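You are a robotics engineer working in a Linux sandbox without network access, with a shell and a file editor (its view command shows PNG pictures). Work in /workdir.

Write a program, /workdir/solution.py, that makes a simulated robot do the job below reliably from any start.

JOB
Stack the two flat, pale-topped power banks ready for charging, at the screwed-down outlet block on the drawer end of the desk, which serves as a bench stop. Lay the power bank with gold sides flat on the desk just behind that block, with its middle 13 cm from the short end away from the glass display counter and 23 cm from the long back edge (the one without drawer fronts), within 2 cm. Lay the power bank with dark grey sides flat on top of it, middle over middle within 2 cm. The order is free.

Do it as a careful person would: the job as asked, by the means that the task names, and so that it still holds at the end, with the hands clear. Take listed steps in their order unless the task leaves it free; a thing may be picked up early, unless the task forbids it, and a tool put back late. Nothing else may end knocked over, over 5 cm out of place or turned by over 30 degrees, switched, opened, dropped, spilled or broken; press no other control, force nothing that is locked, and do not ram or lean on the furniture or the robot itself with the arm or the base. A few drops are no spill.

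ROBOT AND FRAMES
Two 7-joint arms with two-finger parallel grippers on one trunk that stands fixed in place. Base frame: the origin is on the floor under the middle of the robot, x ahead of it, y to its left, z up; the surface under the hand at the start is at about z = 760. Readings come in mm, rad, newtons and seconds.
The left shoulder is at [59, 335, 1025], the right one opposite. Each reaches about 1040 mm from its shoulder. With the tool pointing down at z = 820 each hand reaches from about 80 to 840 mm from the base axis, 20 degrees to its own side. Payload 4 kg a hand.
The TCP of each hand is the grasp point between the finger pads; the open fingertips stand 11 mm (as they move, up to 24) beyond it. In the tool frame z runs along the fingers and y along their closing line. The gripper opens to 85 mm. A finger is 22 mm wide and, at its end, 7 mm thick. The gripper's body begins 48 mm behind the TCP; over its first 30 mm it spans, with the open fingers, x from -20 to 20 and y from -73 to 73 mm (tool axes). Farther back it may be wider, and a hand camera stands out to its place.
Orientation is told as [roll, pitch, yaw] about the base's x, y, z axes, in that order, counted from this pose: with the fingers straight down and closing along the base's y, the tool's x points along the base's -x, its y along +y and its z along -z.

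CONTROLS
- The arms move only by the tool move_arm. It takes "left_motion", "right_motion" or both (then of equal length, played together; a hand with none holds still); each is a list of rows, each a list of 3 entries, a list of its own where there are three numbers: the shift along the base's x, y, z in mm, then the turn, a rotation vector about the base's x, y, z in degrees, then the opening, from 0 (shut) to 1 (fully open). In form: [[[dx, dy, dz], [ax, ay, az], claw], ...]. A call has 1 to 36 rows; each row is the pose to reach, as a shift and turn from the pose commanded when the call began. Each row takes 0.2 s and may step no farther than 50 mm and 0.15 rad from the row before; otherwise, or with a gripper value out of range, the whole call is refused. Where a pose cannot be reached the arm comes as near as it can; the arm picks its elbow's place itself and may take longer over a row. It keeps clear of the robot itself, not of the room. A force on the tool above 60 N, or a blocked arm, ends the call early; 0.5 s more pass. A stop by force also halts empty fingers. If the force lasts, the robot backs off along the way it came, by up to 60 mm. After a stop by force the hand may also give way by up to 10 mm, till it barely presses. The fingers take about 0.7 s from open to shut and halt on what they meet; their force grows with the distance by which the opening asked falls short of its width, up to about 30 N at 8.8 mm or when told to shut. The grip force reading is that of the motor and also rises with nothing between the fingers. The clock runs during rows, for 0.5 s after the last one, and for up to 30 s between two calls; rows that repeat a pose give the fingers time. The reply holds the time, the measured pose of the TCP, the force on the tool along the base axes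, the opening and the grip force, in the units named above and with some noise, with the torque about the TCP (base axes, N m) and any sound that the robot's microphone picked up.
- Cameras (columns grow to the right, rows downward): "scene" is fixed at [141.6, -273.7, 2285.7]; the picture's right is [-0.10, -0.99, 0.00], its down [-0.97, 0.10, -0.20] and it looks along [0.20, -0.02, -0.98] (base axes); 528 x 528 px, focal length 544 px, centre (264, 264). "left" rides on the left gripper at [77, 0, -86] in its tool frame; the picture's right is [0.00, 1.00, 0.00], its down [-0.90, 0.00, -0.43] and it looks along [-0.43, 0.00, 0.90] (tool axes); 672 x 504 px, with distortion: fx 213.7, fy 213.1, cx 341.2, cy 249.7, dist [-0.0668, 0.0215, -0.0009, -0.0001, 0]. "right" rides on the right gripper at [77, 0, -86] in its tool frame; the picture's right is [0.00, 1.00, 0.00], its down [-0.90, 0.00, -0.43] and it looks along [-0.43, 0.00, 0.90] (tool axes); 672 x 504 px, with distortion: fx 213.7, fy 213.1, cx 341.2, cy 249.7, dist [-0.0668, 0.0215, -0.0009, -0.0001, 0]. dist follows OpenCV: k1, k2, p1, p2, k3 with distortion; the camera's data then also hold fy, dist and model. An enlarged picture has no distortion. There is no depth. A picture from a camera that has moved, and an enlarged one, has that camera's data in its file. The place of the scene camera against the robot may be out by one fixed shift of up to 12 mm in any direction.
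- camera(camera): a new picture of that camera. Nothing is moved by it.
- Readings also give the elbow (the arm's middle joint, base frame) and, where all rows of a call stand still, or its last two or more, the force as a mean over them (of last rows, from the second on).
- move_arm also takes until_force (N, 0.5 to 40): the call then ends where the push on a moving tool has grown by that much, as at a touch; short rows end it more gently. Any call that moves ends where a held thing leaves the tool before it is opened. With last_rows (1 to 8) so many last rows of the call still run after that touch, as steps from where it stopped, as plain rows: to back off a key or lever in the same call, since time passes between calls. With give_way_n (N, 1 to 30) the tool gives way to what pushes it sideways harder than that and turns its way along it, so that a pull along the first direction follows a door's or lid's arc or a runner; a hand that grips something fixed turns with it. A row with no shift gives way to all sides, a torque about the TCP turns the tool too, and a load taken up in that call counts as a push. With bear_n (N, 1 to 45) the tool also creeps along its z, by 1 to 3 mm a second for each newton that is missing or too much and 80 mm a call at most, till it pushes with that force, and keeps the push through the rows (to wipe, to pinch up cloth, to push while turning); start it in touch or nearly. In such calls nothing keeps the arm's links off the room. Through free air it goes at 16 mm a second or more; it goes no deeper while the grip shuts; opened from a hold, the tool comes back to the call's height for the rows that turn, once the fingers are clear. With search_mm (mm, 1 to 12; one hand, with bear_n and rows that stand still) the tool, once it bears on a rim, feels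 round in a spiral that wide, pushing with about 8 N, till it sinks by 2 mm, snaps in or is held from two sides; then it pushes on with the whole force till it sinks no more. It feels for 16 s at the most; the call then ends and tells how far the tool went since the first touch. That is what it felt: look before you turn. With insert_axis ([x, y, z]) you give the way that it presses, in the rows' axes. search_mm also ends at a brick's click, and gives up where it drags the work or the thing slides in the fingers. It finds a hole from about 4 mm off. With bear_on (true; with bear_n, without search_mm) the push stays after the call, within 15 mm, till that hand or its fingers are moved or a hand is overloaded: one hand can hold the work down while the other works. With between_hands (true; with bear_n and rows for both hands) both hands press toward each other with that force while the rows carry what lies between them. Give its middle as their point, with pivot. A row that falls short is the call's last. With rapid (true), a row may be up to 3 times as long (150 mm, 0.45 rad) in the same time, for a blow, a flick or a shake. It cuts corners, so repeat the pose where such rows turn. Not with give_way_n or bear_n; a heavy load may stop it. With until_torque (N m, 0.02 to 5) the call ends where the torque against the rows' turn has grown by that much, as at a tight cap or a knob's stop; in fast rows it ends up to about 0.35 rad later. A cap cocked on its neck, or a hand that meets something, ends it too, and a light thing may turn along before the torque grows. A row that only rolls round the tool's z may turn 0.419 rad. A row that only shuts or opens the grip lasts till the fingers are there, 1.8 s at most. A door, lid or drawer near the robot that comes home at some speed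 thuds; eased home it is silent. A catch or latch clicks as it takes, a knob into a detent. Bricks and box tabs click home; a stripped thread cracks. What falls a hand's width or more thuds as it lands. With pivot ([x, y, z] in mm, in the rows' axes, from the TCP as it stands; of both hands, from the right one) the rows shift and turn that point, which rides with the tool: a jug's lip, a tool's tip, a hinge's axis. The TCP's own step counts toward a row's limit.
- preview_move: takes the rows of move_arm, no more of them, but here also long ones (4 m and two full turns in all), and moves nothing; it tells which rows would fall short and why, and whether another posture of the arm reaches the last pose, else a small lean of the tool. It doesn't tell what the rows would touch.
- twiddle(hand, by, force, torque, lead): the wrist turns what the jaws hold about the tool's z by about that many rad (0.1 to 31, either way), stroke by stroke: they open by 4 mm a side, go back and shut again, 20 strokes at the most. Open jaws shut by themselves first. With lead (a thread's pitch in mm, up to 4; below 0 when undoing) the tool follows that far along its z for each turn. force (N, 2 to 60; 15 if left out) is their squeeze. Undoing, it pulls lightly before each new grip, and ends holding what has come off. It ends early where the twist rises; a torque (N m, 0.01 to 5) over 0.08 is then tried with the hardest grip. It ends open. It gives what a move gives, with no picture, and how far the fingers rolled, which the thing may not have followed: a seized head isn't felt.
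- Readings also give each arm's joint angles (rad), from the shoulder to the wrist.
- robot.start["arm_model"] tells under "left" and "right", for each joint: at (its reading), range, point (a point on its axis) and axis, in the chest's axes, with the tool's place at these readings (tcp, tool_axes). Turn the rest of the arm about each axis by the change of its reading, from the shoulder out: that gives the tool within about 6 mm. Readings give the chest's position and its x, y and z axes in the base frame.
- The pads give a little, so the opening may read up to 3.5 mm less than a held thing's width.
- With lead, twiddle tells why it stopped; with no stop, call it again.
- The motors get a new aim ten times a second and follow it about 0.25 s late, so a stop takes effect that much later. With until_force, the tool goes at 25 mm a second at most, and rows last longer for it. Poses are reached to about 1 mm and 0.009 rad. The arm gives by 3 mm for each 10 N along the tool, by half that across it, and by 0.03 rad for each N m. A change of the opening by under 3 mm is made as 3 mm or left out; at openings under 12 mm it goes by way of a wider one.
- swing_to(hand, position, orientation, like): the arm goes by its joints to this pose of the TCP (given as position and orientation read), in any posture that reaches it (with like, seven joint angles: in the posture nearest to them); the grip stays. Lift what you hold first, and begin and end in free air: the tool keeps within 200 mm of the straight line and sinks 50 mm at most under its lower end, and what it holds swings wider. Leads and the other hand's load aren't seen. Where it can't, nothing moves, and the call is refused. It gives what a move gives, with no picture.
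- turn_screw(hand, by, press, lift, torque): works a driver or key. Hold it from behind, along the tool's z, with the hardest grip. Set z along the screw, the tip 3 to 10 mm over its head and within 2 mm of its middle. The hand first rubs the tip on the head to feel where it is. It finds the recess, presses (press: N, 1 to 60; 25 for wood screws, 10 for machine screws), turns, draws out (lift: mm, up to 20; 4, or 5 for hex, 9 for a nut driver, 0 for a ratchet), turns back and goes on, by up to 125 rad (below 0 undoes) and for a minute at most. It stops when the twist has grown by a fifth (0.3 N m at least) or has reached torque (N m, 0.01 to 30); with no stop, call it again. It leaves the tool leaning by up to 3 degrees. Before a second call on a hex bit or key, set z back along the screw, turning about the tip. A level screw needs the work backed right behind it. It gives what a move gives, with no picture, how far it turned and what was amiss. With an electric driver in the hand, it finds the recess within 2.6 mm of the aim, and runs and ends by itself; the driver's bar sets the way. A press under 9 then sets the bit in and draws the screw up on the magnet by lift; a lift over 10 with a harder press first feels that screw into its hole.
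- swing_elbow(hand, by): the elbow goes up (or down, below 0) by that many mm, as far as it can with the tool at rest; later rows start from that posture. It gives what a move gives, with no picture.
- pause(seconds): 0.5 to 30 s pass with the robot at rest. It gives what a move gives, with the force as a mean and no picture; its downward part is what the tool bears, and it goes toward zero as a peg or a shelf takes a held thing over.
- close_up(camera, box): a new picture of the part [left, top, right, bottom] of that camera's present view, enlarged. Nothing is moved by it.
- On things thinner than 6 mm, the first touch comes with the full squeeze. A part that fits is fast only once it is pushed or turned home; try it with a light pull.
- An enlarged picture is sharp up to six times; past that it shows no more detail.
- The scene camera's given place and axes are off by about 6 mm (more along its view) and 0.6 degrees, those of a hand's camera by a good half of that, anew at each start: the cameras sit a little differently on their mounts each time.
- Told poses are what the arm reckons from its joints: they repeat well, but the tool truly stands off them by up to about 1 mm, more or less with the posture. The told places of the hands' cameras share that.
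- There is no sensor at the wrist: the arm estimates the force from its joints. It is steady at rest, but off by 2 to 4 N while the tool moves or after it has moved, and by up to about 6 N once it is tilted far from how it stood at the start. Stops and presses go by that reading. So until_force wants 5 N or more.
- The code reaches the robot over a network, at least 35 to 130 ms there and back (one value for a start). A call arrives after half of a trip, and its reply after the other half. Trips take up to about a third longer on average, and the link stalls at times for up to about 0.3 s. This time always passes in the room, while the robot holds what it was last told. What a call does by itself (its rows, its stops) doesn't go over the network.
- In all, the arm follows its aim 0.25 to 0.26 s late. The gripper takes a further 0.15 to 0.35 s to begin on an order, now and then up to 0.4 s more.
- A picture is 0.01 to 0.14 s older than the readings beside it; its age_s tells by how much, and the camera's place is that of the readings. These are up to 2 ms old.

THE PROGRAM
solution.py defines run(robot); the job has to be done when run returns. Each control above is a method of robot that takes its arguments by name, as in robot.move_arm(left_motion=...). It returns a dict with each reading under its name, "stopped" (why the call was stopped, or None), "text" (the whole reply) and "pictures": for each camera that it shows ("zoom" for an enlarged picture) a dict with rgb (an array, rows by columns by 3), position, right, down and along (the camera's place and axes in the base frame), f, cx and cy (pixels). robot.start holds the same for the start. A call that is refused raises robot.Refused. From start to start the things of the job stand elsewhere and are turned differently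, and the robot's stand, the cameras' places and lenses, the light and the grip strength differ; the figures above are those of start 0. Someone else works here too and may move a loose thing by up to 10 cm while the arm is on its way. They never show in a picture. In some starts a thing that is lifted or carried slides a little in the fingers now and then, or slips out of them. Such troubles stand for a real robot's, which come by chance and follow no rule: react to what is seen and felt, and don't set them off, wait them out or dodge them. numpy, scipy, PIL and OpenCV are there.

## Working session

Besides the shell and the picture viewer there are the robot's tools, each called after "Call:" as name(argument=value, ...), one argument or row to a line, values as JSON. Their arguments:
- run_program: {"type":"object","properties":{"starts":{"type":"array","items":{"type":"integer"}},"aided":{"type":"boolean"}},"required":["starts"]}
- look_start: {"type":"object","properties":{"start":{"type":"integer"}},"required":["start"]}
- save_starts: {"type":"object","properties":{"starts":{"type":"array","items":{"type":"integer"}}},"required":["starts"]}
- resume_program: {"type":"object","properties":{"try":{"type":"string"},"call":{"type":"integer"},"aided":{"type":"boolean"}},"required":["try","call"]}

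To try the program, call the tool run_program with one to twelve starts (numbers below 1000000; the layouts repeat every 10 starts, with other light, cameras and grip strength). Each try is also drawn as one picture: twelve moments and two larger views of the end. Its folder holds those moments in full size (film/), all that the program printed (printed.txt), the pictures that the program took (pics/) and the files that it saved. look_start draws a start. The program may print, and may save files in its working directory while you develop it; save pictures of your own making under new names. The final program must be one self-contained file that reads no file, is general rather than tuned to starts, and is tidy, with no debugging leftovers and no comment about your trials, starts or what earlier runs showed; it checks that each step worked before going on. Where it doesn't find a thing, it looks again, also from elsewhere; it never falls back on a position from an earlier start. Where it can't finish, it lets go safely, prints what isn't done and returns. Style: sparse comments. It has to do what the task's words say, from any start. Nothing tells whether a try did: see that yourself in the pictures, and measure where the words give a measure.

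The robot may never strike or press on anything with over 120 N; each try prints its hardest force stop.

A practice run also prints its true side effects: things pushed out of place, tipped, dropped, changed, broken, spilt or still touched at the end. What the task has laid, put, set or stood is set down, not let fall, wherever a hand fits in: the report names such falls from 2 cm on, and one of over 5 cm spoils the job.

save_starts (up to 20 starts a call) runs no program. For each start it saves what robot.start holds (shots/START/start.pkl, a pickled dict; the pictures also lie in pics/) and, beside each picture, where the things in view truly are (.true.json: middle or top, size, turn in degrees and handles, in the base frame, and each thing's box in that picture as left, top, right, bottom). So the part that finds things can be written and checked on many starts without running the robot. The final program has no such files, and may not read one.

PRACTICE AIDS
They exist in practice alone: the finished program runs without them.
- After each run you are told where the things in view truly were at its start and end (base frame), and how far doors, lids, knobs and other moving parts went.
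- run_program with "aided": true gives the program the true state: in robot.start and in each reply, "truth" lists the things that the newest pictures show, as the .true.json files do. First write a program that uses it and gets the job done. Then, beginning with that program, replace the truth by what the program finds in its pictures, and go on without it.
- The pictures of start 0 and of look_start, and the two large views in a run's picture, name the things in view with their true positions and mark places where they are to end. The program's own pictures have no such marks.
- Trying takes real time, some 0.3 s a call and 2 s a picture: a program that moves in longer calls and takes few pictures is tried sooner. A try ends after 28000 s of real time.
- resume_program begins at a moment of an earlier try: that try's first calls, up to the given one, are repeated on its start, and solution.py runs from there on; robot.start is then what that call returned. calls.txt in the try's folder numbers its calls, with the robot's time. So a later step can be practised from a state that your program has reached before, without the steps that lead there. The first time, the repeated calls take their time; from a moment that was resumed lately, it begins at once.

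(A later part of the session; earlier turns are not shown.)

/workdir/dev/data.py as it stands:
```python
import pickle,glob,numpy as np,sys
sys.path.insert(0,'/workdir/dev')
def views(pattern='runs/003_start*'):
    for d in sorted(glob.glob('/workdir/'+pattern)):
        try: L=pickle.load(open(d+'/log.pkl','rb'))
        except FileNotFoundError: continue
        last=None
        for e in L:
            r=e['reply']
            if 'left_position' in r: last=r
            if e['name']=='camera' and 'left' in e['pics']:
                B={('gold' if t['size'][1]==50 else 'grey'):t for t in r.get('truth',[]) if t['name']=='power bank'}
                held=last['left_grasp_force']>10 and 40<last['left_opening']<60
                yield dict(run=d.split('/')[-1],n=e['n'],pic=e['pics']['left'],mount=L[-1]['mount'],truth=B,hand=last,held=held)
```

```bash
cd /workdir && cat dev/core.py
```

```text
"""Stack the two power banks behind the outlet block: gold sides below, dark grey sides on top.

Lengths are in mm and yaws in degrees. Desk coordinates are (distance from the back edge,
distance from the short end at the outlet block).
"""
from contextlib import suppress
from dataclasses import dataclass

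import cv2
import numpy as np
from scipy import ndimage, signal
from scipy.optimize import least_squares
from scipy.spatial.transform import Rotation

DESK_Z = 760.0
GOAL = np.array([230.0, 130.0])
FINGER_ROOM = np.array([-6.0, 0.0])  # taken from the tolerance, for the finger beside the block
LENGTH = 100.0
WIDTH = {"gold": 50.0, "grey": 54.0}
THICK = {"gold": 13.0, "grey": 14.0}
RIM = {"gold": 1.8, "grey": 2.0}
FULL_OPENING = 85.0
TRAVEL_Z = DESK_Z + 145.0
CLOSE_Z = DESK_Z + 70.0
CARRY_LIFT = 34.0
TIP_GAP = 1.5  # between the fingertips and what a gripped bank lies on
TURNING_LINE = 185.0  # up to here a bank can be turned without meeting the block
VIEWPOINTS = (((190, 300), 250, 0), ((170, 470), 230, 0), ((170, 150), 200, 0),
              ((160, 230), 230, 90), ((260, 400), 300, 0))  # place, height, yaw
REACH = 700.0
ROUNDS = 40
UP = np.array([0.0, 0.0, 1.0])


class Retry(Exception):
    """A step did not work; look again and carry on from what is seen."""


class GiveUp(Exception):
    """The job cannot be finished."""


def heading(yaw):
    return np.array([np.cos(np.radians(yaw)), np.sin(np.radians(yaw))])


def turn(yaw):
    return Rotation.from_euler("z", yaw, degrees=True)


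def wrap(angle, about, period=180.0):
    return (angle - about + period / 2) % period - period / 2 + about


def at_height(xy, z):
    return np.concatenate([xy, np.full(np.shape(xy)[:-1] + (1,), z)], axis=-1)


def grid(centre, yaw, along, across):
    return centre + along[:, None, None] * heading(yaw) + across[None, :, None] * heading(yaw + 90)


def nearest(places, xy):
    if len(places) == 0:
        raise GiveUp("there is no free place on the desk")
    return places[np.linalg.norm(places - xy, axis=1).argmin()]


def tip_length(opening):
    """How far the fingertips stand beyond the TCP: they swing on links."""
    return np.sqrt(57.2 ** 2 - (opening / 2 - 6) ** 2) - 33.0


@dataclass
class Desk:
    corner: np.ndarray
    yaw: float

    @property
    def axes(self):
        return np.array([heading(self.yaw), heading(self.yaw - 90)])

    def to_base(self, place):
        return self.corner + np.asarray(place, float) @ self.axes

    def to_desk(self, point):
        return (np.asarray(point)[..., :2] - self.corner) @ self.axes.T


@dataclass
class Bank:
    kind: str
    top: np.ndarray  # middle of the top face
    axes: np.ndarray  # columns: along, across, normal
    quality: float = 0.0

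    @property
    def xy(self):
        return (self.top - self.axes[:, 2] * THICK[self.kind] / 2)[:2]

    @property
    def yaw(self):
        return np.degrees(np.arctan2(self.axes[1, 0], self.axes[0, 0]))

    @property
    def tilt(self):
        return np.degrees(np.arccos(min(self.axes[2, 2], 1.0)))

    @property
    def raised(self):
        return self.top[2] - THICK[self.kind] - DESK_Z

    @property
    def on_desk(self):
        return self.raised < 1 and self.tilt < 1

    def distance(self, xy):
        local = np.abs((xy - self.xy) @ np.array([heading(self.yaw), heading(self.yaw + 90)]).T)
        return np.linalg.norm(np.maximum(local - [LENGTH / 2, WIDTH[self.kind] / 2], 0), axis=-1)


class View:
    """A hand camera's picture, sampled at points of the base frame."""

    def __init__(self, picture, mount):
        self.picture = picture
        self.remount(mount)
        self.rgb = np.asarray(picture["rgb"], np.float32)
        self.grey = self.rgb.mean(axis=2)
        self.white = np.median(self.rgb[self.grey >= np.percentile(self.grey, 75)], axis=0)
        # Gold and dark grey both lack blue, so either rim shows in this channel.
        self.blue = np.log(self.rgb[..., 2] + 0.15 * self.white[2])
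        dark = (self.grey < 0.36 * self.white.mean()).astype(np.uint8)
        dark[:int(picture["cy"]) + 15] = 0
        labels = cv2.connectedComponents(cv2.morphologyEx(dark, cv2.MORPH_OPEN, np.ones((9, 9))))[1]
        gripper = np.isin(labels, labels[-1][labels[-1] > 0]).astype(np.uint8)
        self.clear = 1 - cv2.dilate(gripper, np.ones((15, 15)))
        self.clear[:3] = self.clear[-3:] = self.clear[:, :3] = self.clear[:, -3:] = 0

    def remount(self, mount):
        told = np.array([self.picture[name] for name in ("right", "down", "along")], float).T
        self.position = np.asarray(self.picture["position"], float) + told @ mount[:3]
        self.axes = told @ Rotation.from_rotvec(mount[3:]).as_matrix()

    def sample(self, image, points):
        """The image's values at a 2-D array of points, and which of the points are in sight."""
        lens = self.picture
        local = (points - self.position) @ self.axes
        depth = np.maximum(local[..., 2], 1.0)
        x, y = np.clip(local[..., 0] / depth, -3, 3), np.clip(local[..., 1] / depth, -3, 3)
        k1, k2, p1, p2, k3 = lens.get("dist", np.zeros(5))
        r2 = x * x + y * y
        gain = 1 + r2 * (k1 + r2 * (k2 + r2 * k3))
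        col = lens["f"] * (x * gain + 2 * p1 * x * y + p2 * (r2 + 2 * x * x)) + lens["cx"]
        row = lens.get("fy", lens["f"]) * (y * gain + p1 * (r2 + 2 * y * y) + 2 * p2 * x * y) + lens["cy"]
        col, row = (col - 0.5).astype(np.float32), (row - 0.5).astype(np.float32)
        values = cv2.remap(image, col, row, cv2.INTER_LINEAR, borderMode=cv2.BORDER_REPLICATE)
        return values, cv2.remap(self.clear, col, row, cv2.INTER_NEAREST) > 0

    def onto_level(self, rays, z):
        return self.position + rays * ((z - self.position[2]) / rays[..., 2:])


def rough_corner(view):
    """The desk's corner to the robot's left, from where the pale top borders on the floor."""
    xy = grid(np.zeros(2), 0, np.arange(100.0, 760, 2), np.arange(-400.0, 640, 2))
    grey, seen = view.sample(view.grey, at_height(xy, DESK_Z))
    pale = (grey > 0.75 * view.white.mean()) & seen
    floor = cv2.morphologyEx((~pale & seen).astype(np.uint8), cv2.MORPH_OPEN, np.ones((13, 13))) > 0
    borders = xy[1:][pale[1:] & floor[:-1]], xy[:, :-1][pale[:, :-1] & floor[:, 1:]]
    best, desk = 0, None
    for yaw in np.arange(-35, 35, 0.5):
        axes = Desk(np.zeros(2), yaw).axes
        counts = np.array([np.histogram(points @ axis, 1000, (-1000, 1000))[0]
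                           for points, axis in zip(borders, axes)])
        counts = ndimage.convolve1d(counts, [1, 1, 1], axis=1)
        votes = counts.max(axis=1)
        if votes.min() > 50 and votes.sum() > best:
            best, desk = votes.sum(), Desk((counts.argmax(axis=1) * 2.0 - 999) @ axes, yaw)
    return desk


def edge_rays(view, desk):
    """Sight lines (camera axes) to the desk's back edge and to its short end."""
    across, along = np.arange(-18, 18.1, 0.25), np.arange(15.0, 420, 4)
    rays = []
    for inward, onward in (desk.axes, desk.axes[::-1]):
        xy = desk.corner + along[:, None, None] * onward + across[None, :, None] * inward
        grey, seen = view.sample(view.grey, at_height(xy, DESK_Z))
        grey /= view.white.mean()
        peak = ndimage.gaussian_filter1d(grey, 4, axis=1, order=1)[:, 16:-16].argmax(axis=1) + 16
        rows = np.arange(len(along))
        inside, outside = grey[rows, peak + 16], grey[rows, peak - 16]
        good = seen.all(axis=1) & (inside > 0.65) & (outside < 0.82 * inside)
        local = (at_height(xy[rows, peak][good], DESK_Z) - view.position) @ view.axes
        rays.append(local[np.linalg.norm(local[:, :2], axis=1) < 1.3 * local[:, 2]])
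    return rays


def fit_desk(views, desk):
    """Fit the desk's corner and the error of the camera's mount to the edges in all views."""
    rays = [edge_rays(view, desk) for view in views]
    if sum(min(len(back), len(end)) >= 10 for back, end in rays) < 2:
        return None

    def misses(x):
        guess, out = Desk(x[:2], x[2]), []
        for view, edges in zip(views, rays):
            view.remount(x[3:])
            out += [guess.to_desk(view.onto_level(edge @ view.axes.T, DESK_Z))[:, i]
                    for i, edge in enumerate(edges)]
        return np.concatenate(out)

    spread = np.array([1.5, 1.5, 1.5, 0.003, 0.003, 0.003])
    fit = least_squares(lambda x: np.r_[misses(x), 0.5 * x[3:] / spread],
                        np.r_[desk.corner, desk.yaw, np.zeros(6)], loss="soft_l1", x_scale="jac")
    if np.percentile(np.abs(misses(fit.x)), 75) > 2.0:
        return None
    return Desk(fit.x[:2], fit.x[2]), fit.x[3:]


def outline_candidates(view, centre, radius, z):
    """Places and yaws where a pale rectangle of a power bank's size has a rim on all sides."""
    pixel = 1.5
    half = int((radius + 60) / pixel)
    steps = np.arange(-half, half + 1) * pixel
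    blue, seen = view.sample(cv2.GaussianBlur(view.blue, (0, 0), 0.7),
                             at_height(grid(centre, 0, steps, steps), z))
    blue = cv2.GaussianBlur(blue, (0, 0), 0.6)
    layers = np.dstack([cv2.Sobel(blue, -1, 0, 1) / 8, cv2.Sobel(blue, -1, 1, 0) / 8,
                        seen.astype(np.float32)])
    found = []
    for yaw in range(0, 180, 3):
        c, s = heading(yaw).tolist()
        warp = np.array([[c, s, half * (1 - c - s)], [-s, c, half * (1 - c + s)]])
        dx, dy, seen = cv2.split(cv2.warpAffine(layers, warp, blue.shape,
                                                flags=cv2.INTER_LINEAR | cv2.WARP_INVERSE_MAP))
        slopes, sides = (dx * c + dy * s, dy * c - dx * s), []
        for axis, offset, span in ((0, 48.5, 34), (1, 24.5, 80)):
            box = (1, int(span / pixel)) if axis else (int(span / pixel), 1)
            share = np.maximum(cv2.blur(seen, box), 0.5)
            for sign in (1, -1):
                edge = np.maximum(-sign * slopes[axis] - np.abs(slopes[1 - axis]), 0)
                edge = cv2.blur(seen * edge / (edge + 0.015), box) / share
                edge = cv2.dilate(edge, np.ones((1, 3) if axis else (3, 1)))
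                sides.append(np.roll(edge, -sign * round(offset / pixel), axis))
        score = 0.75 * np.mean(sides, axis=0) + 0.25 * np.min(sides, axis=0)
        for i, j in np.argwhere((score > 0.3) & (score == cv2.dilate(score, np.ones((15, 15))))):
            if np.hypot(steps[i], steps[j]) < radius:
                found.append((score[i, j], centre + steps[i] * heading(yaw) + steps[j] * heading(yaw + 90), yaw))
    kept = []
    for _, xy, yaw in sorted(found, key=lambda item: -item[0]):
        if len(kept) < 8 and all(np.linalg.norm(xy - other) > 15 for other, _ in kept):
            kept.append((xy, yaw))
    return kept


def face_outline(kind):
    """Points on the straight edges of the top face, their outward normals and their side's number."""
    a, b = LENGTH / 2 - RIM[kind], WIDTH[kind] / 2 - RIM[kind]
    points = [(t, s * b) for s in (1, -1) for t in np.linspace(9 - a, a - 9, 30)]
    points += [(s * a, t) for s in (1, -1) for t in np.linspace(8 - b, b - 8, 15)]
    side = np.repeat(np.arange(4), (30, 30, 15, 15))
    return np.array(points), np.array([[0.0, 1], [0, -1], [1, 0], [-1, 0]])[side], side


def fit_bank(view, guess):
    """Fit the top face's pose to the rim. Its quality is the share of the rim that agrees."""
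    points, normals, side = face_outline(guess.kind)
    top, axes, total = guess.top.copy(), guess.axes.copy(), np.zeros(6)
    prior = np.array([0.01, 0.01, 0.03, 5.0, 5.0, 0.01])
    for reach in (6.0, 4.0, 2.5, 2.0):
        steps = np.arange(-reach - 2, reach + 2.01, 0.25)
        probes = top + (points[:, None] + steps[:, None] * normals[:, None]) @ axes[:, :2].T
        blue, seen = view.sample(view.blue, probes)
        seen = seen.all(axis=1)
        fall = -4 * ndimage.gaussian_filter(blue, (0.7, 2), order=(0, 1))[:, 8:-8]
        peak, strength = fall.argmax(axis=1), np.maximum(fall.max(axis=1), 0)
        eye = (view.position - top) @ axes
        offset = steps[8:-8][peak]
        trust = seen * strength / (strength + 0.02) * (peak > 0) * (peak < fall.shape[1] - 1)
        rise = ((points - eye[:2]) * normals).sum(axis=1) / eye[2]
        slopes = np.c_[normals, rise, rise * points[:, 1], -rise * points[:, 0],
                       points[:, 0] * normals[:, 1] - points[:, 1] * normals[:, 0]]
        weight = trust
        for _ in range(6):
            step = np.linalg.lstsq(np.vstack([slopes * weight[:, None], np.diag(prior)]),
                                   np.r_[offset * weight, -prior * total], rcond=None)[0]
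            miss = offset - slopes @ step
            weight = trust / np.hypot(1, miss / 0.7)
        total += step
        top, axes = top + axes @ step[:3], axes @ Rotation.from_rotvec(step[3:]).as_matrix()
    agrees = seen & (np.abs(miss) < 1.0) & (strength > 0.012)
    support = [agrees[side == i].sum() / max(seen[side == i].sum(), 0.3 * (side == i).sum()) for i in range(4)]
    return Bank(guess.kind, top, axes, 0.75 * np.mean(support) + 0.25 * min(support))


def colours(view, bank):
    """How golden (yellow and bright) the rim is, and how evenly pale the top, against the desk."""
    points, normals, _ = face_outline(bank.kind)
    steps = np.arange(0, 20, 0.5)
    rgb, seen = view.sample(view.rgb, bank.top + (points[:, None] + steps[:, None] * normals[:, None])
                            @ bank.axes[:, :2].T)
    inner = grid(np.zeros(2), 0, np.linspace(-42, 42, 29), np.linspace(-18, 18, 13))
    face, face_seen = view.sample(view.grey, bank.top + inner @ bank.axes[:, :2].T)
    seen = seen.all(axis=1)
    if seen.sum() < 10 or not face_seen.any():
        return 0.0, 0.0
    desk = np.median(rgb[seen, -8:], axis=(0, 1))
    rim = rgb[seen, :10] / np.maximum(desk, 1)
    rim = rim[np.arange(len(rim)), rim[..., 2].argmin(axis=1)]
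    yellow = (rim[:, :2].mean(axis=1) - rim[:, 2]) / np.maximum(1 - rim[:, 2], 0.3)
    golden = np.percentile(yellow, 90) + np.percentile(rim[:, 0], 15)
    return golden, np.percentile(face[face_seen], 3) / desk.mean()


def settled(view, bank, on_desk=False):
    """Use the known height of a bank that lies flat on the desk or on the other one."""
    if not on_desk and (bank.tilt > 9 or (bank.tilt > 5.5 and bank.raised > 3)):
        return bank
    level = 0.0 if on_desk or bank.raised < 7 else THICK["grey" if bank.kind == "gold" else "gold"]
    top = view.onto_level(bank.top - view.position, DESK_Z + level + THICK[bank.kind])
    return Bank(bank.kind, top, turn(bank.yaw).as_matrix(), bank.quality)


def find_banks(view, desk, centre, radius):
    """The power banks within the radius, by kind."""
    banks, z = {}, DESK_Z + 18
    for xy, yaw in outline_candidates(view, centre, radius, z):
        inward, along = desk.to_desk(xy)
        if inward > GOAL[0] + 45 and along < 2 * GOAL[1]:  # the outlet block is a pale rectangle too
            continue
        for kind in WIDTH:
            bank = fit_bank(view, Bank(kind, at_height(xy, z), turn(yaw).as_matrix()))
< truncated lines 336-359 >
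...2.GaussianBlur(rgb, (0, 0), 1.5) / np.median(rgb[:40], axis=(0, 1))
    warm = rgb[..., :2].mean(axis=2)
    yellow = seen & (warm - rgb[..., 2] > 0.22 * (warm + 0.1))
    side = yellow.sum(axis=0) >= 4
    if side.sum() < 0.7 * LENGTH:
        return None
    foot = np.median(inward[yellow[:, side].argmax(axis=0)])
    return desk.to_base((foot + WIDTH["gold"] / 2, np.percentile(along[side], (3, 97)).mean()))


def free_places(view, desk):
    """Places behind the turning line where the desk is bare for a bank and the fingers."""
    places = np.stack(np.meshgrid(np.arange(10.0, 260, 2), np.arange(10.0, 700, 2), indexing="ij"), axis=-1)
    blue, seen = view.sample(view.blue, at_height(desk.to_base(places), DESK_Z))
    clutter = ~seen | (ndimage.gaussian_gradient_magnitude(blue, 1.0) > 0.035)
    bare = ~ndimage.maximum_filter(clutter, (55, 70), mode="constant", cval=1)
    return desk.to_base(places[bare & (places[..., 0] < TURNING_LINE)])


class Hand:
    def __init__(self, robot, side):
        self.robot, self.side = robot, side
        self.sign = 1 if side == "left" else -1
        self.shoulder = np.array(robot.start["arm_model"][side]["point"][1][:2])
        self.reply = robot.start
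        self.claw = 1.0
        self.mount = np.zeros(6)

    def reading(self, name):
        return np.array(self.reply[f"{self.side}_{name}"], float)

    @property
    def position(self):
        return self.reading("position")

    @property
    def yaw(self):
        return wrap(np.degrees(self.reading("orientation")[2]), 90 * self.sign, 360)

    def grip_yaw(self, yaw):
        return wrap(yaw, 90 * self.sign)

    def reaches(self, xy, spare=0.0):
        return np.linalg.norm(xy - self.shoulder, axis=-1) < REACH - spare

    def holds(self, kind):
        return self.claw == 0 and -4 < self.reading("opening") - WIDTH[kind] < 3

    def look(self):
        return View(self.robot.camera(camera=self.side)["pictures"][self.side], self.mount)

    def play(self, rows, **options):
        self.reply = self.robot.move_arm(**{f"{self.side}_motion": rows}, **options)
        return self.reply["stopped"]

    def set_opening(self, opening):
        self.claw = min(opening / FULL_OPENING, 1.0)
        self.play([[[0, 0, 0], [0, 0, 0], self.claw]] * 2)

    def shift(self, by, rotvec=np.zeros(3), step=40.0, **options):
        """Move in a straight line; returns why it was stopped, or None."""
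        count = int(max(np.linalg.norm(by) / step, np.linalg.norm(rotvec) / 0.13)) + 1
        for first in range(0, count, 36):
            parts = np.arange(1, min(36, count - first) + 1) / count
            stopped = self.play([[(by * part).tolist(), np.degrees(rotvec * part).tolist(), self.claw]
                                 for part in parts], **options)
            if stopped:
                return stopped
        return None

    def go(self, position, yaw, step=40.0, normal=UP, **options):
        """Go to that place, with the fingers pointing against the normal."""
        if abs(yaw - self.yaw) > 170:
            self.go((self.position + position) / 2, (self.yaw + yaw) / 2, step, **options)
        wanted = Rotation.from_rotvec(np.cross(UP, normal)) * turn(yaw)
        rotvec = (wanted * Rotation.from_euler("xyz", self.reading("orientation")).inv()).as_rotvec()
        stopped = self.shift(position - self.position, rotvec, step, **options)
        if stopped or np.linalg.norm(self.position - position) > 8:
            raise Retry(stopped or f"the {self.side} hand fell short of its place")

    def feel_to(self, position, force=7.0):
        """Creep towards that place; true if something stopped the hand on the way."""
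        return bool(self.shift(position - self.position, step=2.5, until_force=force))

    def rise(self):
        for _ in range(6):
            missing = TRAVEL_Z - self.position[2]
            if missing < 5:
                return
            if missing > 90:
                self.shift(UP * 45, step=12)
            else:
                self.shift(UP * missing)
        raise GiveUp(f"the {self.side} hand does not come up")

    def travel(self, xy, z, yaw):
        self.rise()
        self.go(at_height(xy, max(z, TRAVEL_Z)), yaw)
        if z < TRAVEL_Z:
            self.go(at_height(xy, z), yaw)

    def set_down(self, level):
        """Lower what the hand holds until it rests, expected at that level, and let go of it."""
        width = float(self.reading("opening"))
        on_desk = at_height(self.position[:2], DESK_Z + tip_length(width))
        for force in (7.0, 12.0):
            self.feel_to(on_desk - 8 * UP, force)
            if self.reading("opening") < width - 5:
                raise Retry("the bank slipped out on its way down")
            if self.position[2] < on_desk[2] + level + 6:
                break
        self.set_opening(width + 6)
        self.rise()

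    def let_go(self):
        if self.claw == 0:
            self.set_opening(0)
            if self.reading("opening") > 5:
                self.set_down(0.0)
        self.rise()
        if self.claw < 1:
            self.set_opening(FULL_OPENING)


class Job:
    def __init__(self, robot):
        self.robot = robot
        self.left, self.right = Hand(robot, "left"), Hand(robot, "right")
        self.desk = None
        self.gold_place = None  # known from when gold is seen in place until grey is set down
        self.failed_at = None  # where a bank could not be picked up

    def look_from(self, desk, place, height, yaw):
        self.left.travel(desk.to_base(place), DESK_Z + height, desk.yaw + yaw)
        return self.left.look()

    def park_right(self):
        self.right.travel(np.array([400.0, -540.0]), DESK_Z + 280, -30)

    def measure_desk(self):
        for x, y, z in ((450, 100, 1080), (400, 220, 1120), (360, 20, 1100), (500, 320, 1080)):
            self.left.travel(np.array([x, y], float), z, 0)
            views = [self.left.look()]
            desk = rough_corner(views[0])
            if desk is None:
                continue
            # Seen with the hand turned several ways, the camera's own error shows and is taken out.
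            for viewpoint in (((130, 60), 180, 90), ((50, 130), 180, 170), VIEWPOINTS[0]):
                views.append(self.look_from(desk, *viewpoint))
            fit = fit_desk(views, desk)
            if fit:
                self.desk, self.left.mount = fit
                return
        raise GiveUp("the desk's corner was not found")

    def survey(self):
        """Look until both banks are found, or one that lies on something; also tells what is free."""
        desk, banks, free = self.desk, {}, np.empty((0, 2))
        for place, height, yaw in VIEWPOINTS * 2:
            view = self.look_from(desk, place, height, yaw)
            for kind, bank in find_banks(view, desk, desk.to_base((160, place[1] + 30)), 330).items():
                banks[kind] = settled(view, bank)
            free = np.vstack([free, free_places(view, desk)])
            if len(banks) == 2 or not all(bank.on_desk for bank in banks.values()):
                for bank in banks.values():
                    free = free[bank.distance(free) > 75]
                return banks, free
        raise GiveUp("no power bank was found with " + " or ".join(set(WIDTH) - set(banks)) + " sides")

    def close_in(self, hand, bank):
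        """Come down over the bank with the fingers ready, following it if it has moved."""
        kind, yaw, close = bank.kind, hand.grip_yaw(bank.yaw), False
        for _ in range(12):
            if close:
                hand.go(at_height(bank.xy, CLOSE_Z + bank.raised), yaw, step=5, until_force=12)
            else:
                hand.travel(bank.xy, TRAVEL_Z, yaw)
            view = hand.look()
            seen = find_banks(view, self.desk, bank.xy, 130).get(kind)
            if seen is None:
                raise Retry(f"the {kind} bank is not where it was")
            # The right camera's mount is not measured, so its heights are not trusted.
            seen = settled(view, seen, on_desk=bank.on_desk and hand is self.right)
            moved = np.linalg.norm(seen.xy - bank.xy) + abs(wrap(seen.yaw - yaw, 0)) / 2
            bank, yaw = seen, wrap(seen.yaw, yaw)
            if close and moved < 3.5:
                return bank, yaw
            if not hand.reaches(bank.xy, -5):
                raise Retry(f"the {kind} bank is too far for the {hand.side} hand")
            if not close and moved < 10:
                tight = not bank.on_desk or self.desk.to_desk(bank.xy)[0] > TURNING_LINE + 25
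                hand.set_opening(WIDTH[kind] + (10 if tight else 22))
            close = moved < 10
        raise Retry(f"the {kind} bank does not lie still")

    def pick(self, hand, bank):
        bank, yaw = self.close_in(hand, bank)
        normal, tips = bank.axes[:, 2], tip_length(hand.reading("opening"))
        level = bank.top + normal * (tips - THICK[bank.kind])  # fingertips level with its underside
        hand.go(level + 30 * normal, yaw, step=5, normal=normal, until_force=12)
        hand.feel_to(level + normal * (-10 if bank.on_desk else 2))
        if (hand.position - level) @ normal > (4.5 if bank.on_desk else 6.5):
            raise Retry(f"a finger met something beside the {bank.kind} bank")
        hand.shift(normal * (tip_length(WIDTH[bank.kind]) - tips + TIP_GAP * bank.on_desk))
        hand.set_opening(0)
        if not hand.holds(bank.kind):
            raise Retry(f"the {bank.kind} bank was missed")

    def carry(self, hand, kind, route):
        """Carry the bank low over the desk along the route, lined up with the block."""
        yaw, offset = hand.grip_yaw(self.desk.yaw + 90), 0.0
        z = DESK_Z + CARRY_LIFT + tip_length(WIDTH[kind])
        inward, along = self.desk.to_desk(hand.position)
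        legs = [(hand.position[:2], hand.yaw)]
        lined_up = abs(yaw - hand.yaw) < 8 and along < 2 * GOAL[1]
        if inward > TURNING_LINE + 10 and not lined_up:
            legs.append((self.desk.to_base((TURNING_LINE, along)), hand.yaw))
        for xy, leg_yaw in legs + [(xy, yaw) for xy in route]:
            hand.go(at_height(xy - offset * heading(leg_yaw), z), leg_yaw, step=15)
            if not hand.holds(kind):
                raise Retry(f"the {kind} bank slipped out")
            offset = held_offset(hand.look(), hand.position, hand.yaw, kind)
            if abs(offset) > 25:
                raise Retry(f"the {kind} bank is held too far from its middle")

    def drag(self, hand, bank, towards):
        """Slide a bank that leaves no room for the fingers, with the shut fingertips on its top."""
        hand.travel(bank.xy, TRAVEL_Z, self.desk.yaw)
        hand.set_opening(0)
        if not hand.feel_to(bank.top + UP * (tip_length(0) - 8)):
            raise Retry(f"the {bank.kind} bank was not felt")
        way = (towards - bank.xy) / np.linalg.norm(towards - bank.xy)
        hand.shift(at_height(45 * way, 0), step=5, bear_n=12)
        hand.let_go()

    def move(self, bank, free, route=None, level=0.0):
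        """Move the bank along the route, or else out of the way; true if it went the whole route."""
        hand = self.left if self.left.reaches(bank.xy) else self.right
        if hand is self.right:
            self.left.travel(self.desk.to_base((120, 100)), DESK_Z + 240, self.desk.yaw)
        free = free[self.left.reaches(free, 50) & hand.reaches(free, 20)]
        if self.failed_at is not None and np.linalg.norm(bank.xy - self.failed_at) < 8:
            self.failed_at = None
            self.drag(hand, bank, nearest(free, bank.xy))
            return False
        aside = route is None or hand is self.right
        if aside:
            off_goal = np.linalg.norm(free - self.desk.to_base(GOAL), axis=1) > 140
            route, level = [nearest(free[off_goal], bank.xy)], 0.0
        self.failed_at = bank.xy
        self.pick(hand, bank)
        self.failed_at = None
        self.carry(hand, bank.kind, route)
        hand.set_down(level)
        return not aside

    def in_place(self, gold):
        off = self.desk.to_desk(gold.xy) - GOAL
        lined_up = abs(wrap(gold.yaw - self.desk.yaw - 90, 0)) < 8
        return gold.on_desk and lined_up and np.linalg.norm(off) < 13 and off[0] < -1

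    def stacked(self, grey):
        goal = self.desk.to_base(GOAL)
        if grey.on_desk or grey.tilt > 1 or np.linalg.norm(grey.xy - goal) > 25:
            return False
        gold = gold_underneath(self.look_from(self.desk, (75, GOAL[1]), 95, 0), self.desk)
        return gold is not None and np.linalg.norm(gold - goal) < 15 and np.linalg.norm(grey.xy - gold) < 13

    def stack_grey(self, grey, free):
        inward, along = self.desk.to_desk(self.gold_place)
        place = np.array([min(inward, GOAL[0] - 4), along])
        route = [place + (-8, 115), place] if grey.on_desk else [place]
        if self.move(grey, free, list(self.desk.to_base(route)), THICK["gold"]):
            self.gold_place = None

    def step(self):
        """Look, and do the next thing that is needed; true once the stack is seen to be right."""
        banks, free = self.survey()
        gold, grey = banks.get("gold"), banks.get("grey")
        spot = GOAL + FINGER_ROOM
        if grey and self.stacked(grey):
            return True
        if gold:
            self.gold_place = gold.xy if self.in_place(gold) else None
        if grey and self.gold_place is not None:
            self.stack_grey(grey, free)
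        elif grey and not grey.on_desk:
            self.move(grey, free)
        elif not gold.on_desk:
            self.move(gold, free)
        elif grey.distance(self.desk.to_base(spot)) < 75:
            self.move(grey, free)
        else:
            self.move(gold, free, list(self.desk.to_base([(TURNING_LINE, spot[1]), spot])))
        return False

    def clear_hands(self):
        for hand in (self.left, self.right):
            hand.let_go()
        if self.right.position[1] > -500:
            self.park_right()

    def do(self):
        for _ in range(ROUNDS):
            try:
                self.clear_hands()
                if self.desk is None:
                    self.measure_desk()
                if self.step():
                    self.left.rise()
                    return
            except Retry as reason:
                print(f"Looking again: {reason}.")
        raise GiveUp("too many steps went wrong")


def run(robot):
    job = Job(robot)
    try:
        job.do()
        print("The power banks are stacked.")
    except (GiveUp, robot.Refused) as reason:
        for hand in (job.left, job.right):
            with suppress(Retry, GiveUp, robot.Refused):
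                hand.let_go()
        gold = "is in place" if job.gold_place is not None else "is not confirmed in place"
        print(f"Not done: {reason}. The gold bank {gold}; the grey bank is not stacked on it as asked.")
```

```bash
cd /workdir && cat dev/wrap.py dev/sab.py dev/set.py /tmp/d2.py /tmp/d3.py; ls; ls tries 2>/dev/null
```

```text
# ---- development wrapper ----
import pickle as _pickle, builtins as _b
_run = run
_TXT = []
def _say(*a): _TXT.append(" ".join(str(x) for x in a))
def print(*a):
    _say(*a); _b.print(*[str(x)[:70] for x in a])
class _Spy:
    def __init__(s, robot):
        s._r = robot; s.start = robot.start; s.Refused = robot.Refused; s.log = []; s.n = 0
    def __getattr__(s, name):
        f = getattr(s._r, name)
        def call(**kw):
            r = f(**kw); s.n += 1
            tr = r.get("truth") or []
            d = _JOB[0].desk
            D = (lambda p: d.to_desk(np.array(p)).round().tolist() + [p[2]]) if d else (lambda p: p)
            banks = {("gold" if t["size"][1] == 50 else "grey"): (D(t["centre"]), round(t["yaw"] - (d.yaw if d else 0)), t.get("tilt")) for t in tr if t["name"] == "power bank" }
            s.log.append(dict(n=s.n, name=name, reply={k: v for k, v in r.items() if k != "pictures"}, pics={c: {k: v for k, v in p.items()} for c, p in r["pictures"].items()} if name == "camera" else {}, mount=_JOB[0].left.mount.copy(), desk=d and (d.corner, d.yaw)))
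            side = "right" if "right_motion" in kw or kw.get("camera") == "right" else "left"
            if side + "_position" in r:
                _say(f"  #{s.n} t={r.get('clock')} {side[0]} {D(r[side+'_position'])} yaw {np.degrees(r[side+'_orientation'][2]) - (d.yaw if d else 0):.0f} F{r[side+'_wrist_force']} o={r[side+'_opening']} g={r[side+'_grasp_force']} {(r['stopped'] or '')[:75]}", *[l for l in r['text'].split('\n') if 'sound' in l or 'heard' in l])
            else:
                _say(f"  #{s.n} {name} {banks}")
            return r
        return call
_JOB = []
_init = Job.__init__
def _i(self, robot):
    _init(self, robot); _JOB.append(self)
Job.__init__ = _i
_fb = find_banks
def find_banks(view, *a, **k):
    b = _fb(view, *a, **k); d = _JOB[0].desk
    _say("     found", {k: (d.to_desk(v.xy).round(1).tolist(), round(float((v.yaw - d.yaw) % 180), 1), "raised %.1f tilt %.1f q %.2f" % (v.raised, v.tilt, v.quality)) for k, v in b.items()})
    return b
_ho = held_offset
def held_offset(*a):
    o = _ho(*a); _say("     offset", o); return o
_gu = gold_underneath
def gold_underneath(view, desk):
    g = _gu(view, desk); _say("     band", g if g is None else desk.to_desk(g).round(1)); return g
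_fd = fit_desk
def fit_desk(*a):
    r = _fd(*a)
    if r: _say("     desk", r[0], "goal", r[0].to_base(GOAL).round(1), "mount", r[1][:3].round(1), np.degrees(r[1][3:]).round(2))
    else: _say("     desk fit failed")
    return r
def _trace(cls, name):
    f = getattr(cls, name)
    def g(self, *a, **k):
        _say(">", name, *[getattr(x, "kind", getattr(x, "side", x if isinstance(x, str) else "")) for x in a]); return f(self, *a, **k)
    setattr(cls, name, g)
for _n in ("survey", "pick", "carry", "drag"): _trace(Job, _n)
_trace(Hand, "set_down")
def run(robot):
    spy = _Spy(robot)
    try:
        _run(spy)
    finally:
        _pickle.dump(spy.log, open("log.pkl", "wb")); open("trace.txt", "w").write("\n".join(_TXT) + "\n")


_GOLD = {0: [532.0, 4.0], 1: [522.0, 12.0], 2: [406.0, 37.0], 3: [416.0, 37.0], 4: [465.0, 69.0], 5: [440.0, -35.0], 6: [402.0, -37.0], 7: [470.0, 10.0], 8: [340.0, -75.0], 9: [460.0, 12.0]}
MODES = {0: "offgrip", 1: "offset", 2: "sideramp", 3: "block", 4: "goldongrey", 5: "relay", 6: "sidebyside", 7: "greyatgoal", 8: "goldoff", 9: "plate"}
_step = Job.step
def _sab(self):
    global REACH
    if getattr(self, "sabbed", 0): return _step(self)
    banks, free = self.survey()
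    if not hasattr(self, "mode"):
        self.mode = MODES[min(_GOLD, key=lambda i: np.linalg.norm(banks["gold"].xy - _GOLD[i]))]; print("MODE", self.mode)
    m, d, L = self.mode, self.desk, self.left
    gold, grey = banks.get("gold"), banks.get("grey")
    if not (gold and grey): self.sabbed = 1; return False
    def put(bank, place, level=0, via=None):
        self.move(bank, free, [d.to_base(p) for p in ([via] if via else []) + [place]], level)
    def again(kind):
        self.clear_hands(); return self.survey()[0][kind]
    if m in ("ramp", "offset", "sideramp", "block", "plate") and not self.in_place(gold): return _step(self)
    if m == "ramp": put(grey, (224, 198), 13, (216, 245))
    if m == "offset": put(grey, (220, 165), 13, (216, 245)); self.gold_place = gold.xy
    if m == "sideramp": put(grey, (188, 140), 13, (188, 245))
    if m == "block": self.drag(L, gold, d.to_base((400, 130)))
    if m == "goldongrey": put(gold, d.to_desk(grey.xy) + (0, -20), 14)
    if m == "relay": REACH = np.linalg.norm(grey.xy - L.shoulder) - 10; self.right.reaches = lambda xy, spare=0: np.linalg.norm(xy - self.right.shoulder, axis=-1) < 700 - spare
    if m == "sidebyside":
        put(grey, (150, 400)); gold = again("gold"); put(gold, (70, 400)); self.drag(L, again("gold"), d.to_base((400, 400)))
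    if m == "goldoff":
        if np.linalg.norm(d.to_desk(gold.xy) - (224, 152)) > 6: put(gold, (224, 152), 0, (185, 152)); return False
        put(grey, (224, 130), 13, (216, 265))
    if m == "offgrip":
        ci, shifts = self.close_in, [-35, 18, -18]
        def off(hand, bank):
            b, yaw = ci(hand, bank)
            if shifts: b.top[:2] += heading(yaw) * shifts.pop(0)
            return b, yaw
        self.close_in = off
    if m == "greyatgoal": put(grey, (215, 150), 0, (185, 150))
    if m == "plate":
        self.drag(L, grey, d.to_base((400, 500)))
    self.sabbed = 1; print("SABOTAGE DONE")
    return False
Job.step = _sab
import sys,pickle,glob; sys.path.insert(0,'/workdir/dev')
import numpy as np, core
from core import *
def cases(pats=('runs/00[5-9]_start*','runs/01*_start*')):
    for d in sorted(sum([glob.glob('/workdir/'+p) for p in pats],[])):
        try: L=pickle.load(open(d+'/log.pkl','rb'))
        except FileNotFoundError: continue
        last=None; seen=set()
        for e in L:
            r=e['reply']
            if 'left_position' in r: last=r
            if e['name']=='camera' and 'left' in e['pics'] and e['desk'] and r.get('truth'):
                B={('gold' if t['size'][1]==50 else 'grey'):t for t in r['truth'] if t['name']=='power bank'}
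                if last['left_grasp_force']>10 and 40<last['left_opening']<60: continue
                p=np.array(last['left_position'])
                if 845<p[2]<865: continue
                key=(tuple((p/6).round()),str([(np.array(t['centre'])/3).round() for t in B.values()]))
                if key in seen: continue
                seen.add(key)
                yield dict(run=d.split('/')[-1],n=e['n'],view=View(e['pics']['left'],e['mount']),desk=Desk(*e['desk']),truth=B,p=p)
import sys; sys.path.insert(0,'/workdir/dev')
from set import *
import pickle
F={'gold':[],'grey':[]}; names='y90 r15 r50 ymean tint y75 r30'.split()
C=[]
for c in cases():
    view=c['view']; T=c['truth']
    for k,t in T.items():
        ctr=np.array(t['centre']); o=T.get('grey' if k=='gold' else 'gold')
        dist=np.linalg.norm(ctr[:2]-o['centre'][:2]) if o else 999
        if dist<100 and o['centre'][2]>ctr[2]+3: continue
        if np.linalg.norm(ctr[:2]-c['p'][:2])>(330 if c['p'][2]>950 else 100): continue
        if t['tilt']>2: continue
        bank=fit_bank(view,Bank(k,at_height(ctr[:2],t['foot_top_z'][1]),turn(t['yaw']).as_matrix()))
        if bank.quality<0.75: continue
        points, normals, side = face_outline(bank.kind)
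        steps = np.arange(0, 20, 0.5)
        rgb, seen = view.sample(view.rgb, bank.top + (points[:, None] + steps[:, None] * normals[:, None]) @ bank.axes[:, :2].T)
        inner = grid(np.zeros(2), 0, np.linspace(-42, 42, 29), np.linspace(-18, 18, 13))
        face, fs = view.sample(view.rgb, bank.top + inner @ bank.axes[:, :2].T)
        seen=seen.all(1)
        if seen.sum()<10: continue
        desk = np.median(rgb[seen, -8:], axis=(0, 1))
        band = rgb[seen, :10] / np.maximum(desk, 1)
        rim = band[np.arange(len(band)), band[..., 2].argmin(axis=1)]
        yellow = (rim[:, :2].mean(axis=1) - rim[:, 2]) / np.maximum(1 - rim[:, 2], 0.3)
        f=face[fs]/desk; tint=np.median(f[:,2]/f[:,1])-1
        F[k].append((np.percentile(yellow,90),np.percentile(rim[:,0],15),np.median(rim[:,0]),yellow.mean(),tint,np.percentile(yellow,75),np.percentile(rim[:,0],30),dist<110 and abs(o['centre'][2]-ctr[2])<3, dist<60 and ctr[2]>775))
pickle.dump(F,open('/tmp/F.pkl','wb'))
print(names)
for k in F:
    a=np.array(F[k],float); print(k,len(a)); print(np.percentile(a[:,:7],[0,2,10,50,90,98,100],axis=0).round(2)); print(' touching',(a[:,7]>0).sum()); print(np.percentile(a[a[:,7]>0,:7],[0,50,100],axis=0).round(2))
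import sys,inspect; sys.path.insert(0,'/workdir/dev')
from set import *
import collections
src=inspect.getsource(core.fit_bank)
old="peak, strength = fall.argmax(axis=1), np.maximum(fall.max(axis=1), 0)"
def variant(new):
    ns=dict(core.__dict__); exec(src.replace(old,new),ns); return ns['fit_bank']
V={
 'f8w':variant("top_ = (fall >= ndimage.maximum_filter1d(fall, 3, axis=1)) & (fall >= np.minimum(0.08 if reach > 3 else 9, fall.max(axis=1, keepdims=True))); peak = top_.argmax(axis=1); strength = np.maximum(fall[np.arange(len(peak)), peak], 0)"),
 'linw':variant("w = fall * np.exp((2 if reach > 3 else 0)*ndimage.gaussian_filter(blue, (0.7, 2))[:, 8:-8]); peak = w.argmax(axis=1); strength = np.maximum(fall[np.arange(len(peak)), peak], 0)"),
 'lin1w':variant("w = fall * np.exp((1 if reach > 3 else 0)*blue[:, 8:-8]); peak = w.argmax(axis=1); strength = np.maximum(fall.max(axis=1), 0)"),
}
R=collections.defaultdict(list)
for c in cases():
    view=c['view']; T=c['truth']
    for k,t in T.items():
        ctr=np.array(t['centre']); o=T.get('grey' if k=='gold' else 'gold')
        dist=np.linalg.norm(ctr[:2]-o['centre'][:2]) if o else 999
        if dist<100 and o['centre'][2]>ctr[2]+3: continue
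        if np.linalg.norm(ctr[:2]-c['p'][:2])>(250 if c['p'][2]>950 else 60): continue
        C=outline_candidates(view,ctr[:2],25,DESK_Z+18)
        cls=('near' if dist<110 else 'alone', 'far' if c['p'][2]>950 else 'hover')
        for name,f in V.items():
            B=[f(view,Bank(k,at_height(xy,DESK_Z+18),turn(yaw).as_matrix())) for xy,yaw in C]
            if not B: R[cls,name].append((0,99,99,99)); continue
            b=max(B,key=lambda b:b.quality)
            R[cls,name].append((b.quality,abs(b.top[2]-ctr[2]-THICK[k]/2),abs(b.tilt-t['tilt']),np.linalg.norm(b.xy-ctr[:2])))
for k in sorted(R):
    a=np.array(R[k]); print(k,len(a),'q<.88: %d'%(a[:,0]<.88).sum(),'dz',np.percentile(a[:,1],[50,90,100]).round(1),'tilt',np.percentile(a[:,2],[50,90,100]).round(1),'xy',np.percentile(a[:,3],[50,90,100]).round(1))
dev
pics
runs
shots
solution.py
start0
```

```bash
cd /workdir && sed -n 326,368p dev/core.py; ls runs; cat /tmp/m3.py; cat dev/truthdesk.py
```

```text
def find_banks(view, desk, centre, radius):
    """The power banks within the radius, by kind."""
    banks, z = {}, DESK_Z + 18
    for xy, yaw in outline_candidates(view, centre, radius, z):
        inward, along = desk.to_desk(xy)
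        if inward > GOAL[0] + 45 and along < 2 * GOAL[1]:  # the outlet block is a pale rectangle too
            continue
        for kind in WIDTH:
            bank = fit_bank(view, Bank(kind, at_height(xy, z), turn(yaw).as_matrix()))
            golden, pale = colours(view, bank)
            looks_right = pale > 0.6 and (golden > 0.65) == (kind == "gold")
            lies_right = -12 < bank.raised < 28 and bank.tilt < 30
            sure = bank.quality > (0.75 if abs(bank.raised) < 5 and bank.tilt < 5 else 0.88)
            if looks_right and lies_right and sure:
                banks[kind] = max(banks.get(kind, bank), bank, key=lambda found: found.quality)
    return banks


def held_offset(view, tcp, yaw, kind):
    """How far along the yaw the held bank's middle lies from the TCP, from its end at the camera."""
    along, z = np.arange(5.0, 100, 0.5), tcp[2] - tip_length(WIDTH[kind]) - TIP_GAP + THICK[kind]
    blue, _ = view.sample(view.blue, at_height(grid(tcp[:2], yaw + 180, along, np.arange(-15.0, 16)), z))
    fall = -ndimage.gaussian_filter1d(np.median(blue, axis=1), 2, order=1)
    edges = signal.find_peaks(fall, height=max(0.015, 0.5 * fall.max()))[0]
    return LENGTH / 2 - RIM[kind] - along[edges[0]] if len(edges) else 0.0


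def gold_underneath(view, desk):
    """The middle of the covered gold bank, from the side that it shows to the back edge."""
    inward, along = GOAL[0] + np.arange(-80, 10, 0.5), GOAL[1] + np.arange(-80.0, 81)
    places = np.stack(np.meshgrid(inward, along, indexing="ij"), axis=-1)
    rgb, seen = view.sample(view.rgb, at_height(desk.to_base(places), DESK_Z + 2))
    rgb = cv2.GaussianBlur(rgb, (0, 0), 1.5) / np.median(rgb[:40], axis=(0, 1))
    warm = rgb[..., :2].mean(axis=2)
    yellow = seen & (warm - rgb[..., 2] > 0.22 * (warm + 0.1))
    side = yellow.sum(axis=0) >= 4
    if side.sum() < 0.7 * LENGTH:
        return None
    foot = np.median(inward[yellow[:, side].argmax(axis=0)])
    return desk.to_base((foot + WIDTH["gold"] / 2, np.percentile(along[side], (3, 97)).mean()))


def free_places(view, desk):
002_start0
003_start0
003_start1
003_start2
003_start3
003_start4
003_start5
003_start6
003_start7
003_start8
003_start9
004_start6
005_start0
005_start6
005_start8
005_start9
006_start0
006_start1
006_start2
006_start3
006_start5
007_start0
007_start4
007_start6
007_start7
007_start8
007_start9
import sys; sys.path.insert(0,'/workdir/dev')
from data import views; import cv2,numpy as np; from common import project
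want=[(a.split(':')[0],int(a.split(':')[1])) for a in sys.argv[1:]]
ims={}
for r in set(w[0] for w in want):
  for v in views('runs/'+r):
    if (v['run'],v['n']) in want:
        p={k:(np.array(x,float) if k in('position','right','down','along','dist') else x) for k,x in v['pic'].items()}
        c=project(p,np.mean([t['centre'] for t in v['truth'].values()],0)).astype(int)
        im=cv2.copyMakeBorder(np.ascontiguousarray(v['pic']['rgb']),110,110,110,110,0)[c[1]+20:c[1]+200,c[0]:c[0]+220]
        ims[v['run'],v['n']]=cv2.resize(im,None,fx=2,fy=2,interpolation=cv2.INTER_CUBIC)
ims=[ims[w] for w in want]
while len(ims)%3: ims.append(ims[0]*0)
cv2.imwrite('/tmp/m1.png',np.vstack([np.hstack(ims[i:i+3]) for i in range(0,len(ims),3)])[:,:,::-1])
import json,numpy as np
def things(i):
    T={}
    for s in (i,i+10):
      for c in ('scene','left','right'):
        for t in json.load(open(f'/workdir/shots/{s}/pics/000_{c}.true.json'))['things']: T[t['name']]=t
    return T
raw=[]
for i in range(10):
    T=things(i); m=(np.array(T['charging tester plug']['centre'][:2])+T['heating plate plug']['centre'][:2])/2
    d=m-T["desk's far strip"]['top'][:2]; raw.append((m,np.degrees(np.arctan2(d[1],d[0])),T["desk's far strip"]['yaw']))
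off=[r[2]-r[1] for r in raw]; c=(max(off)+min(off))/2
def frame(i):
    m,a,_=raw[i%10]; yaw=a+c-90; u=np.array([np.cos(np.radians(yaw)),np.sin(np.radians(yaw))]); v=np.array([u[1],-u[0]])
    return m,yaw,u,v
m,yaw,u,v=frame(0); g0=np.array([579.,172])-m; G=np.array([g0@u,g0@v])
def goal(i):
    m,yaw,u,v=frame(i); return m+G[0]*u+G[1]*v,yaw,u,v
if __name__=='__main__':
    print(np.round(off,2),G)
    for i in range(10): print(i,goal(i)[0].round(1),round(goal(i)[1],2))
```

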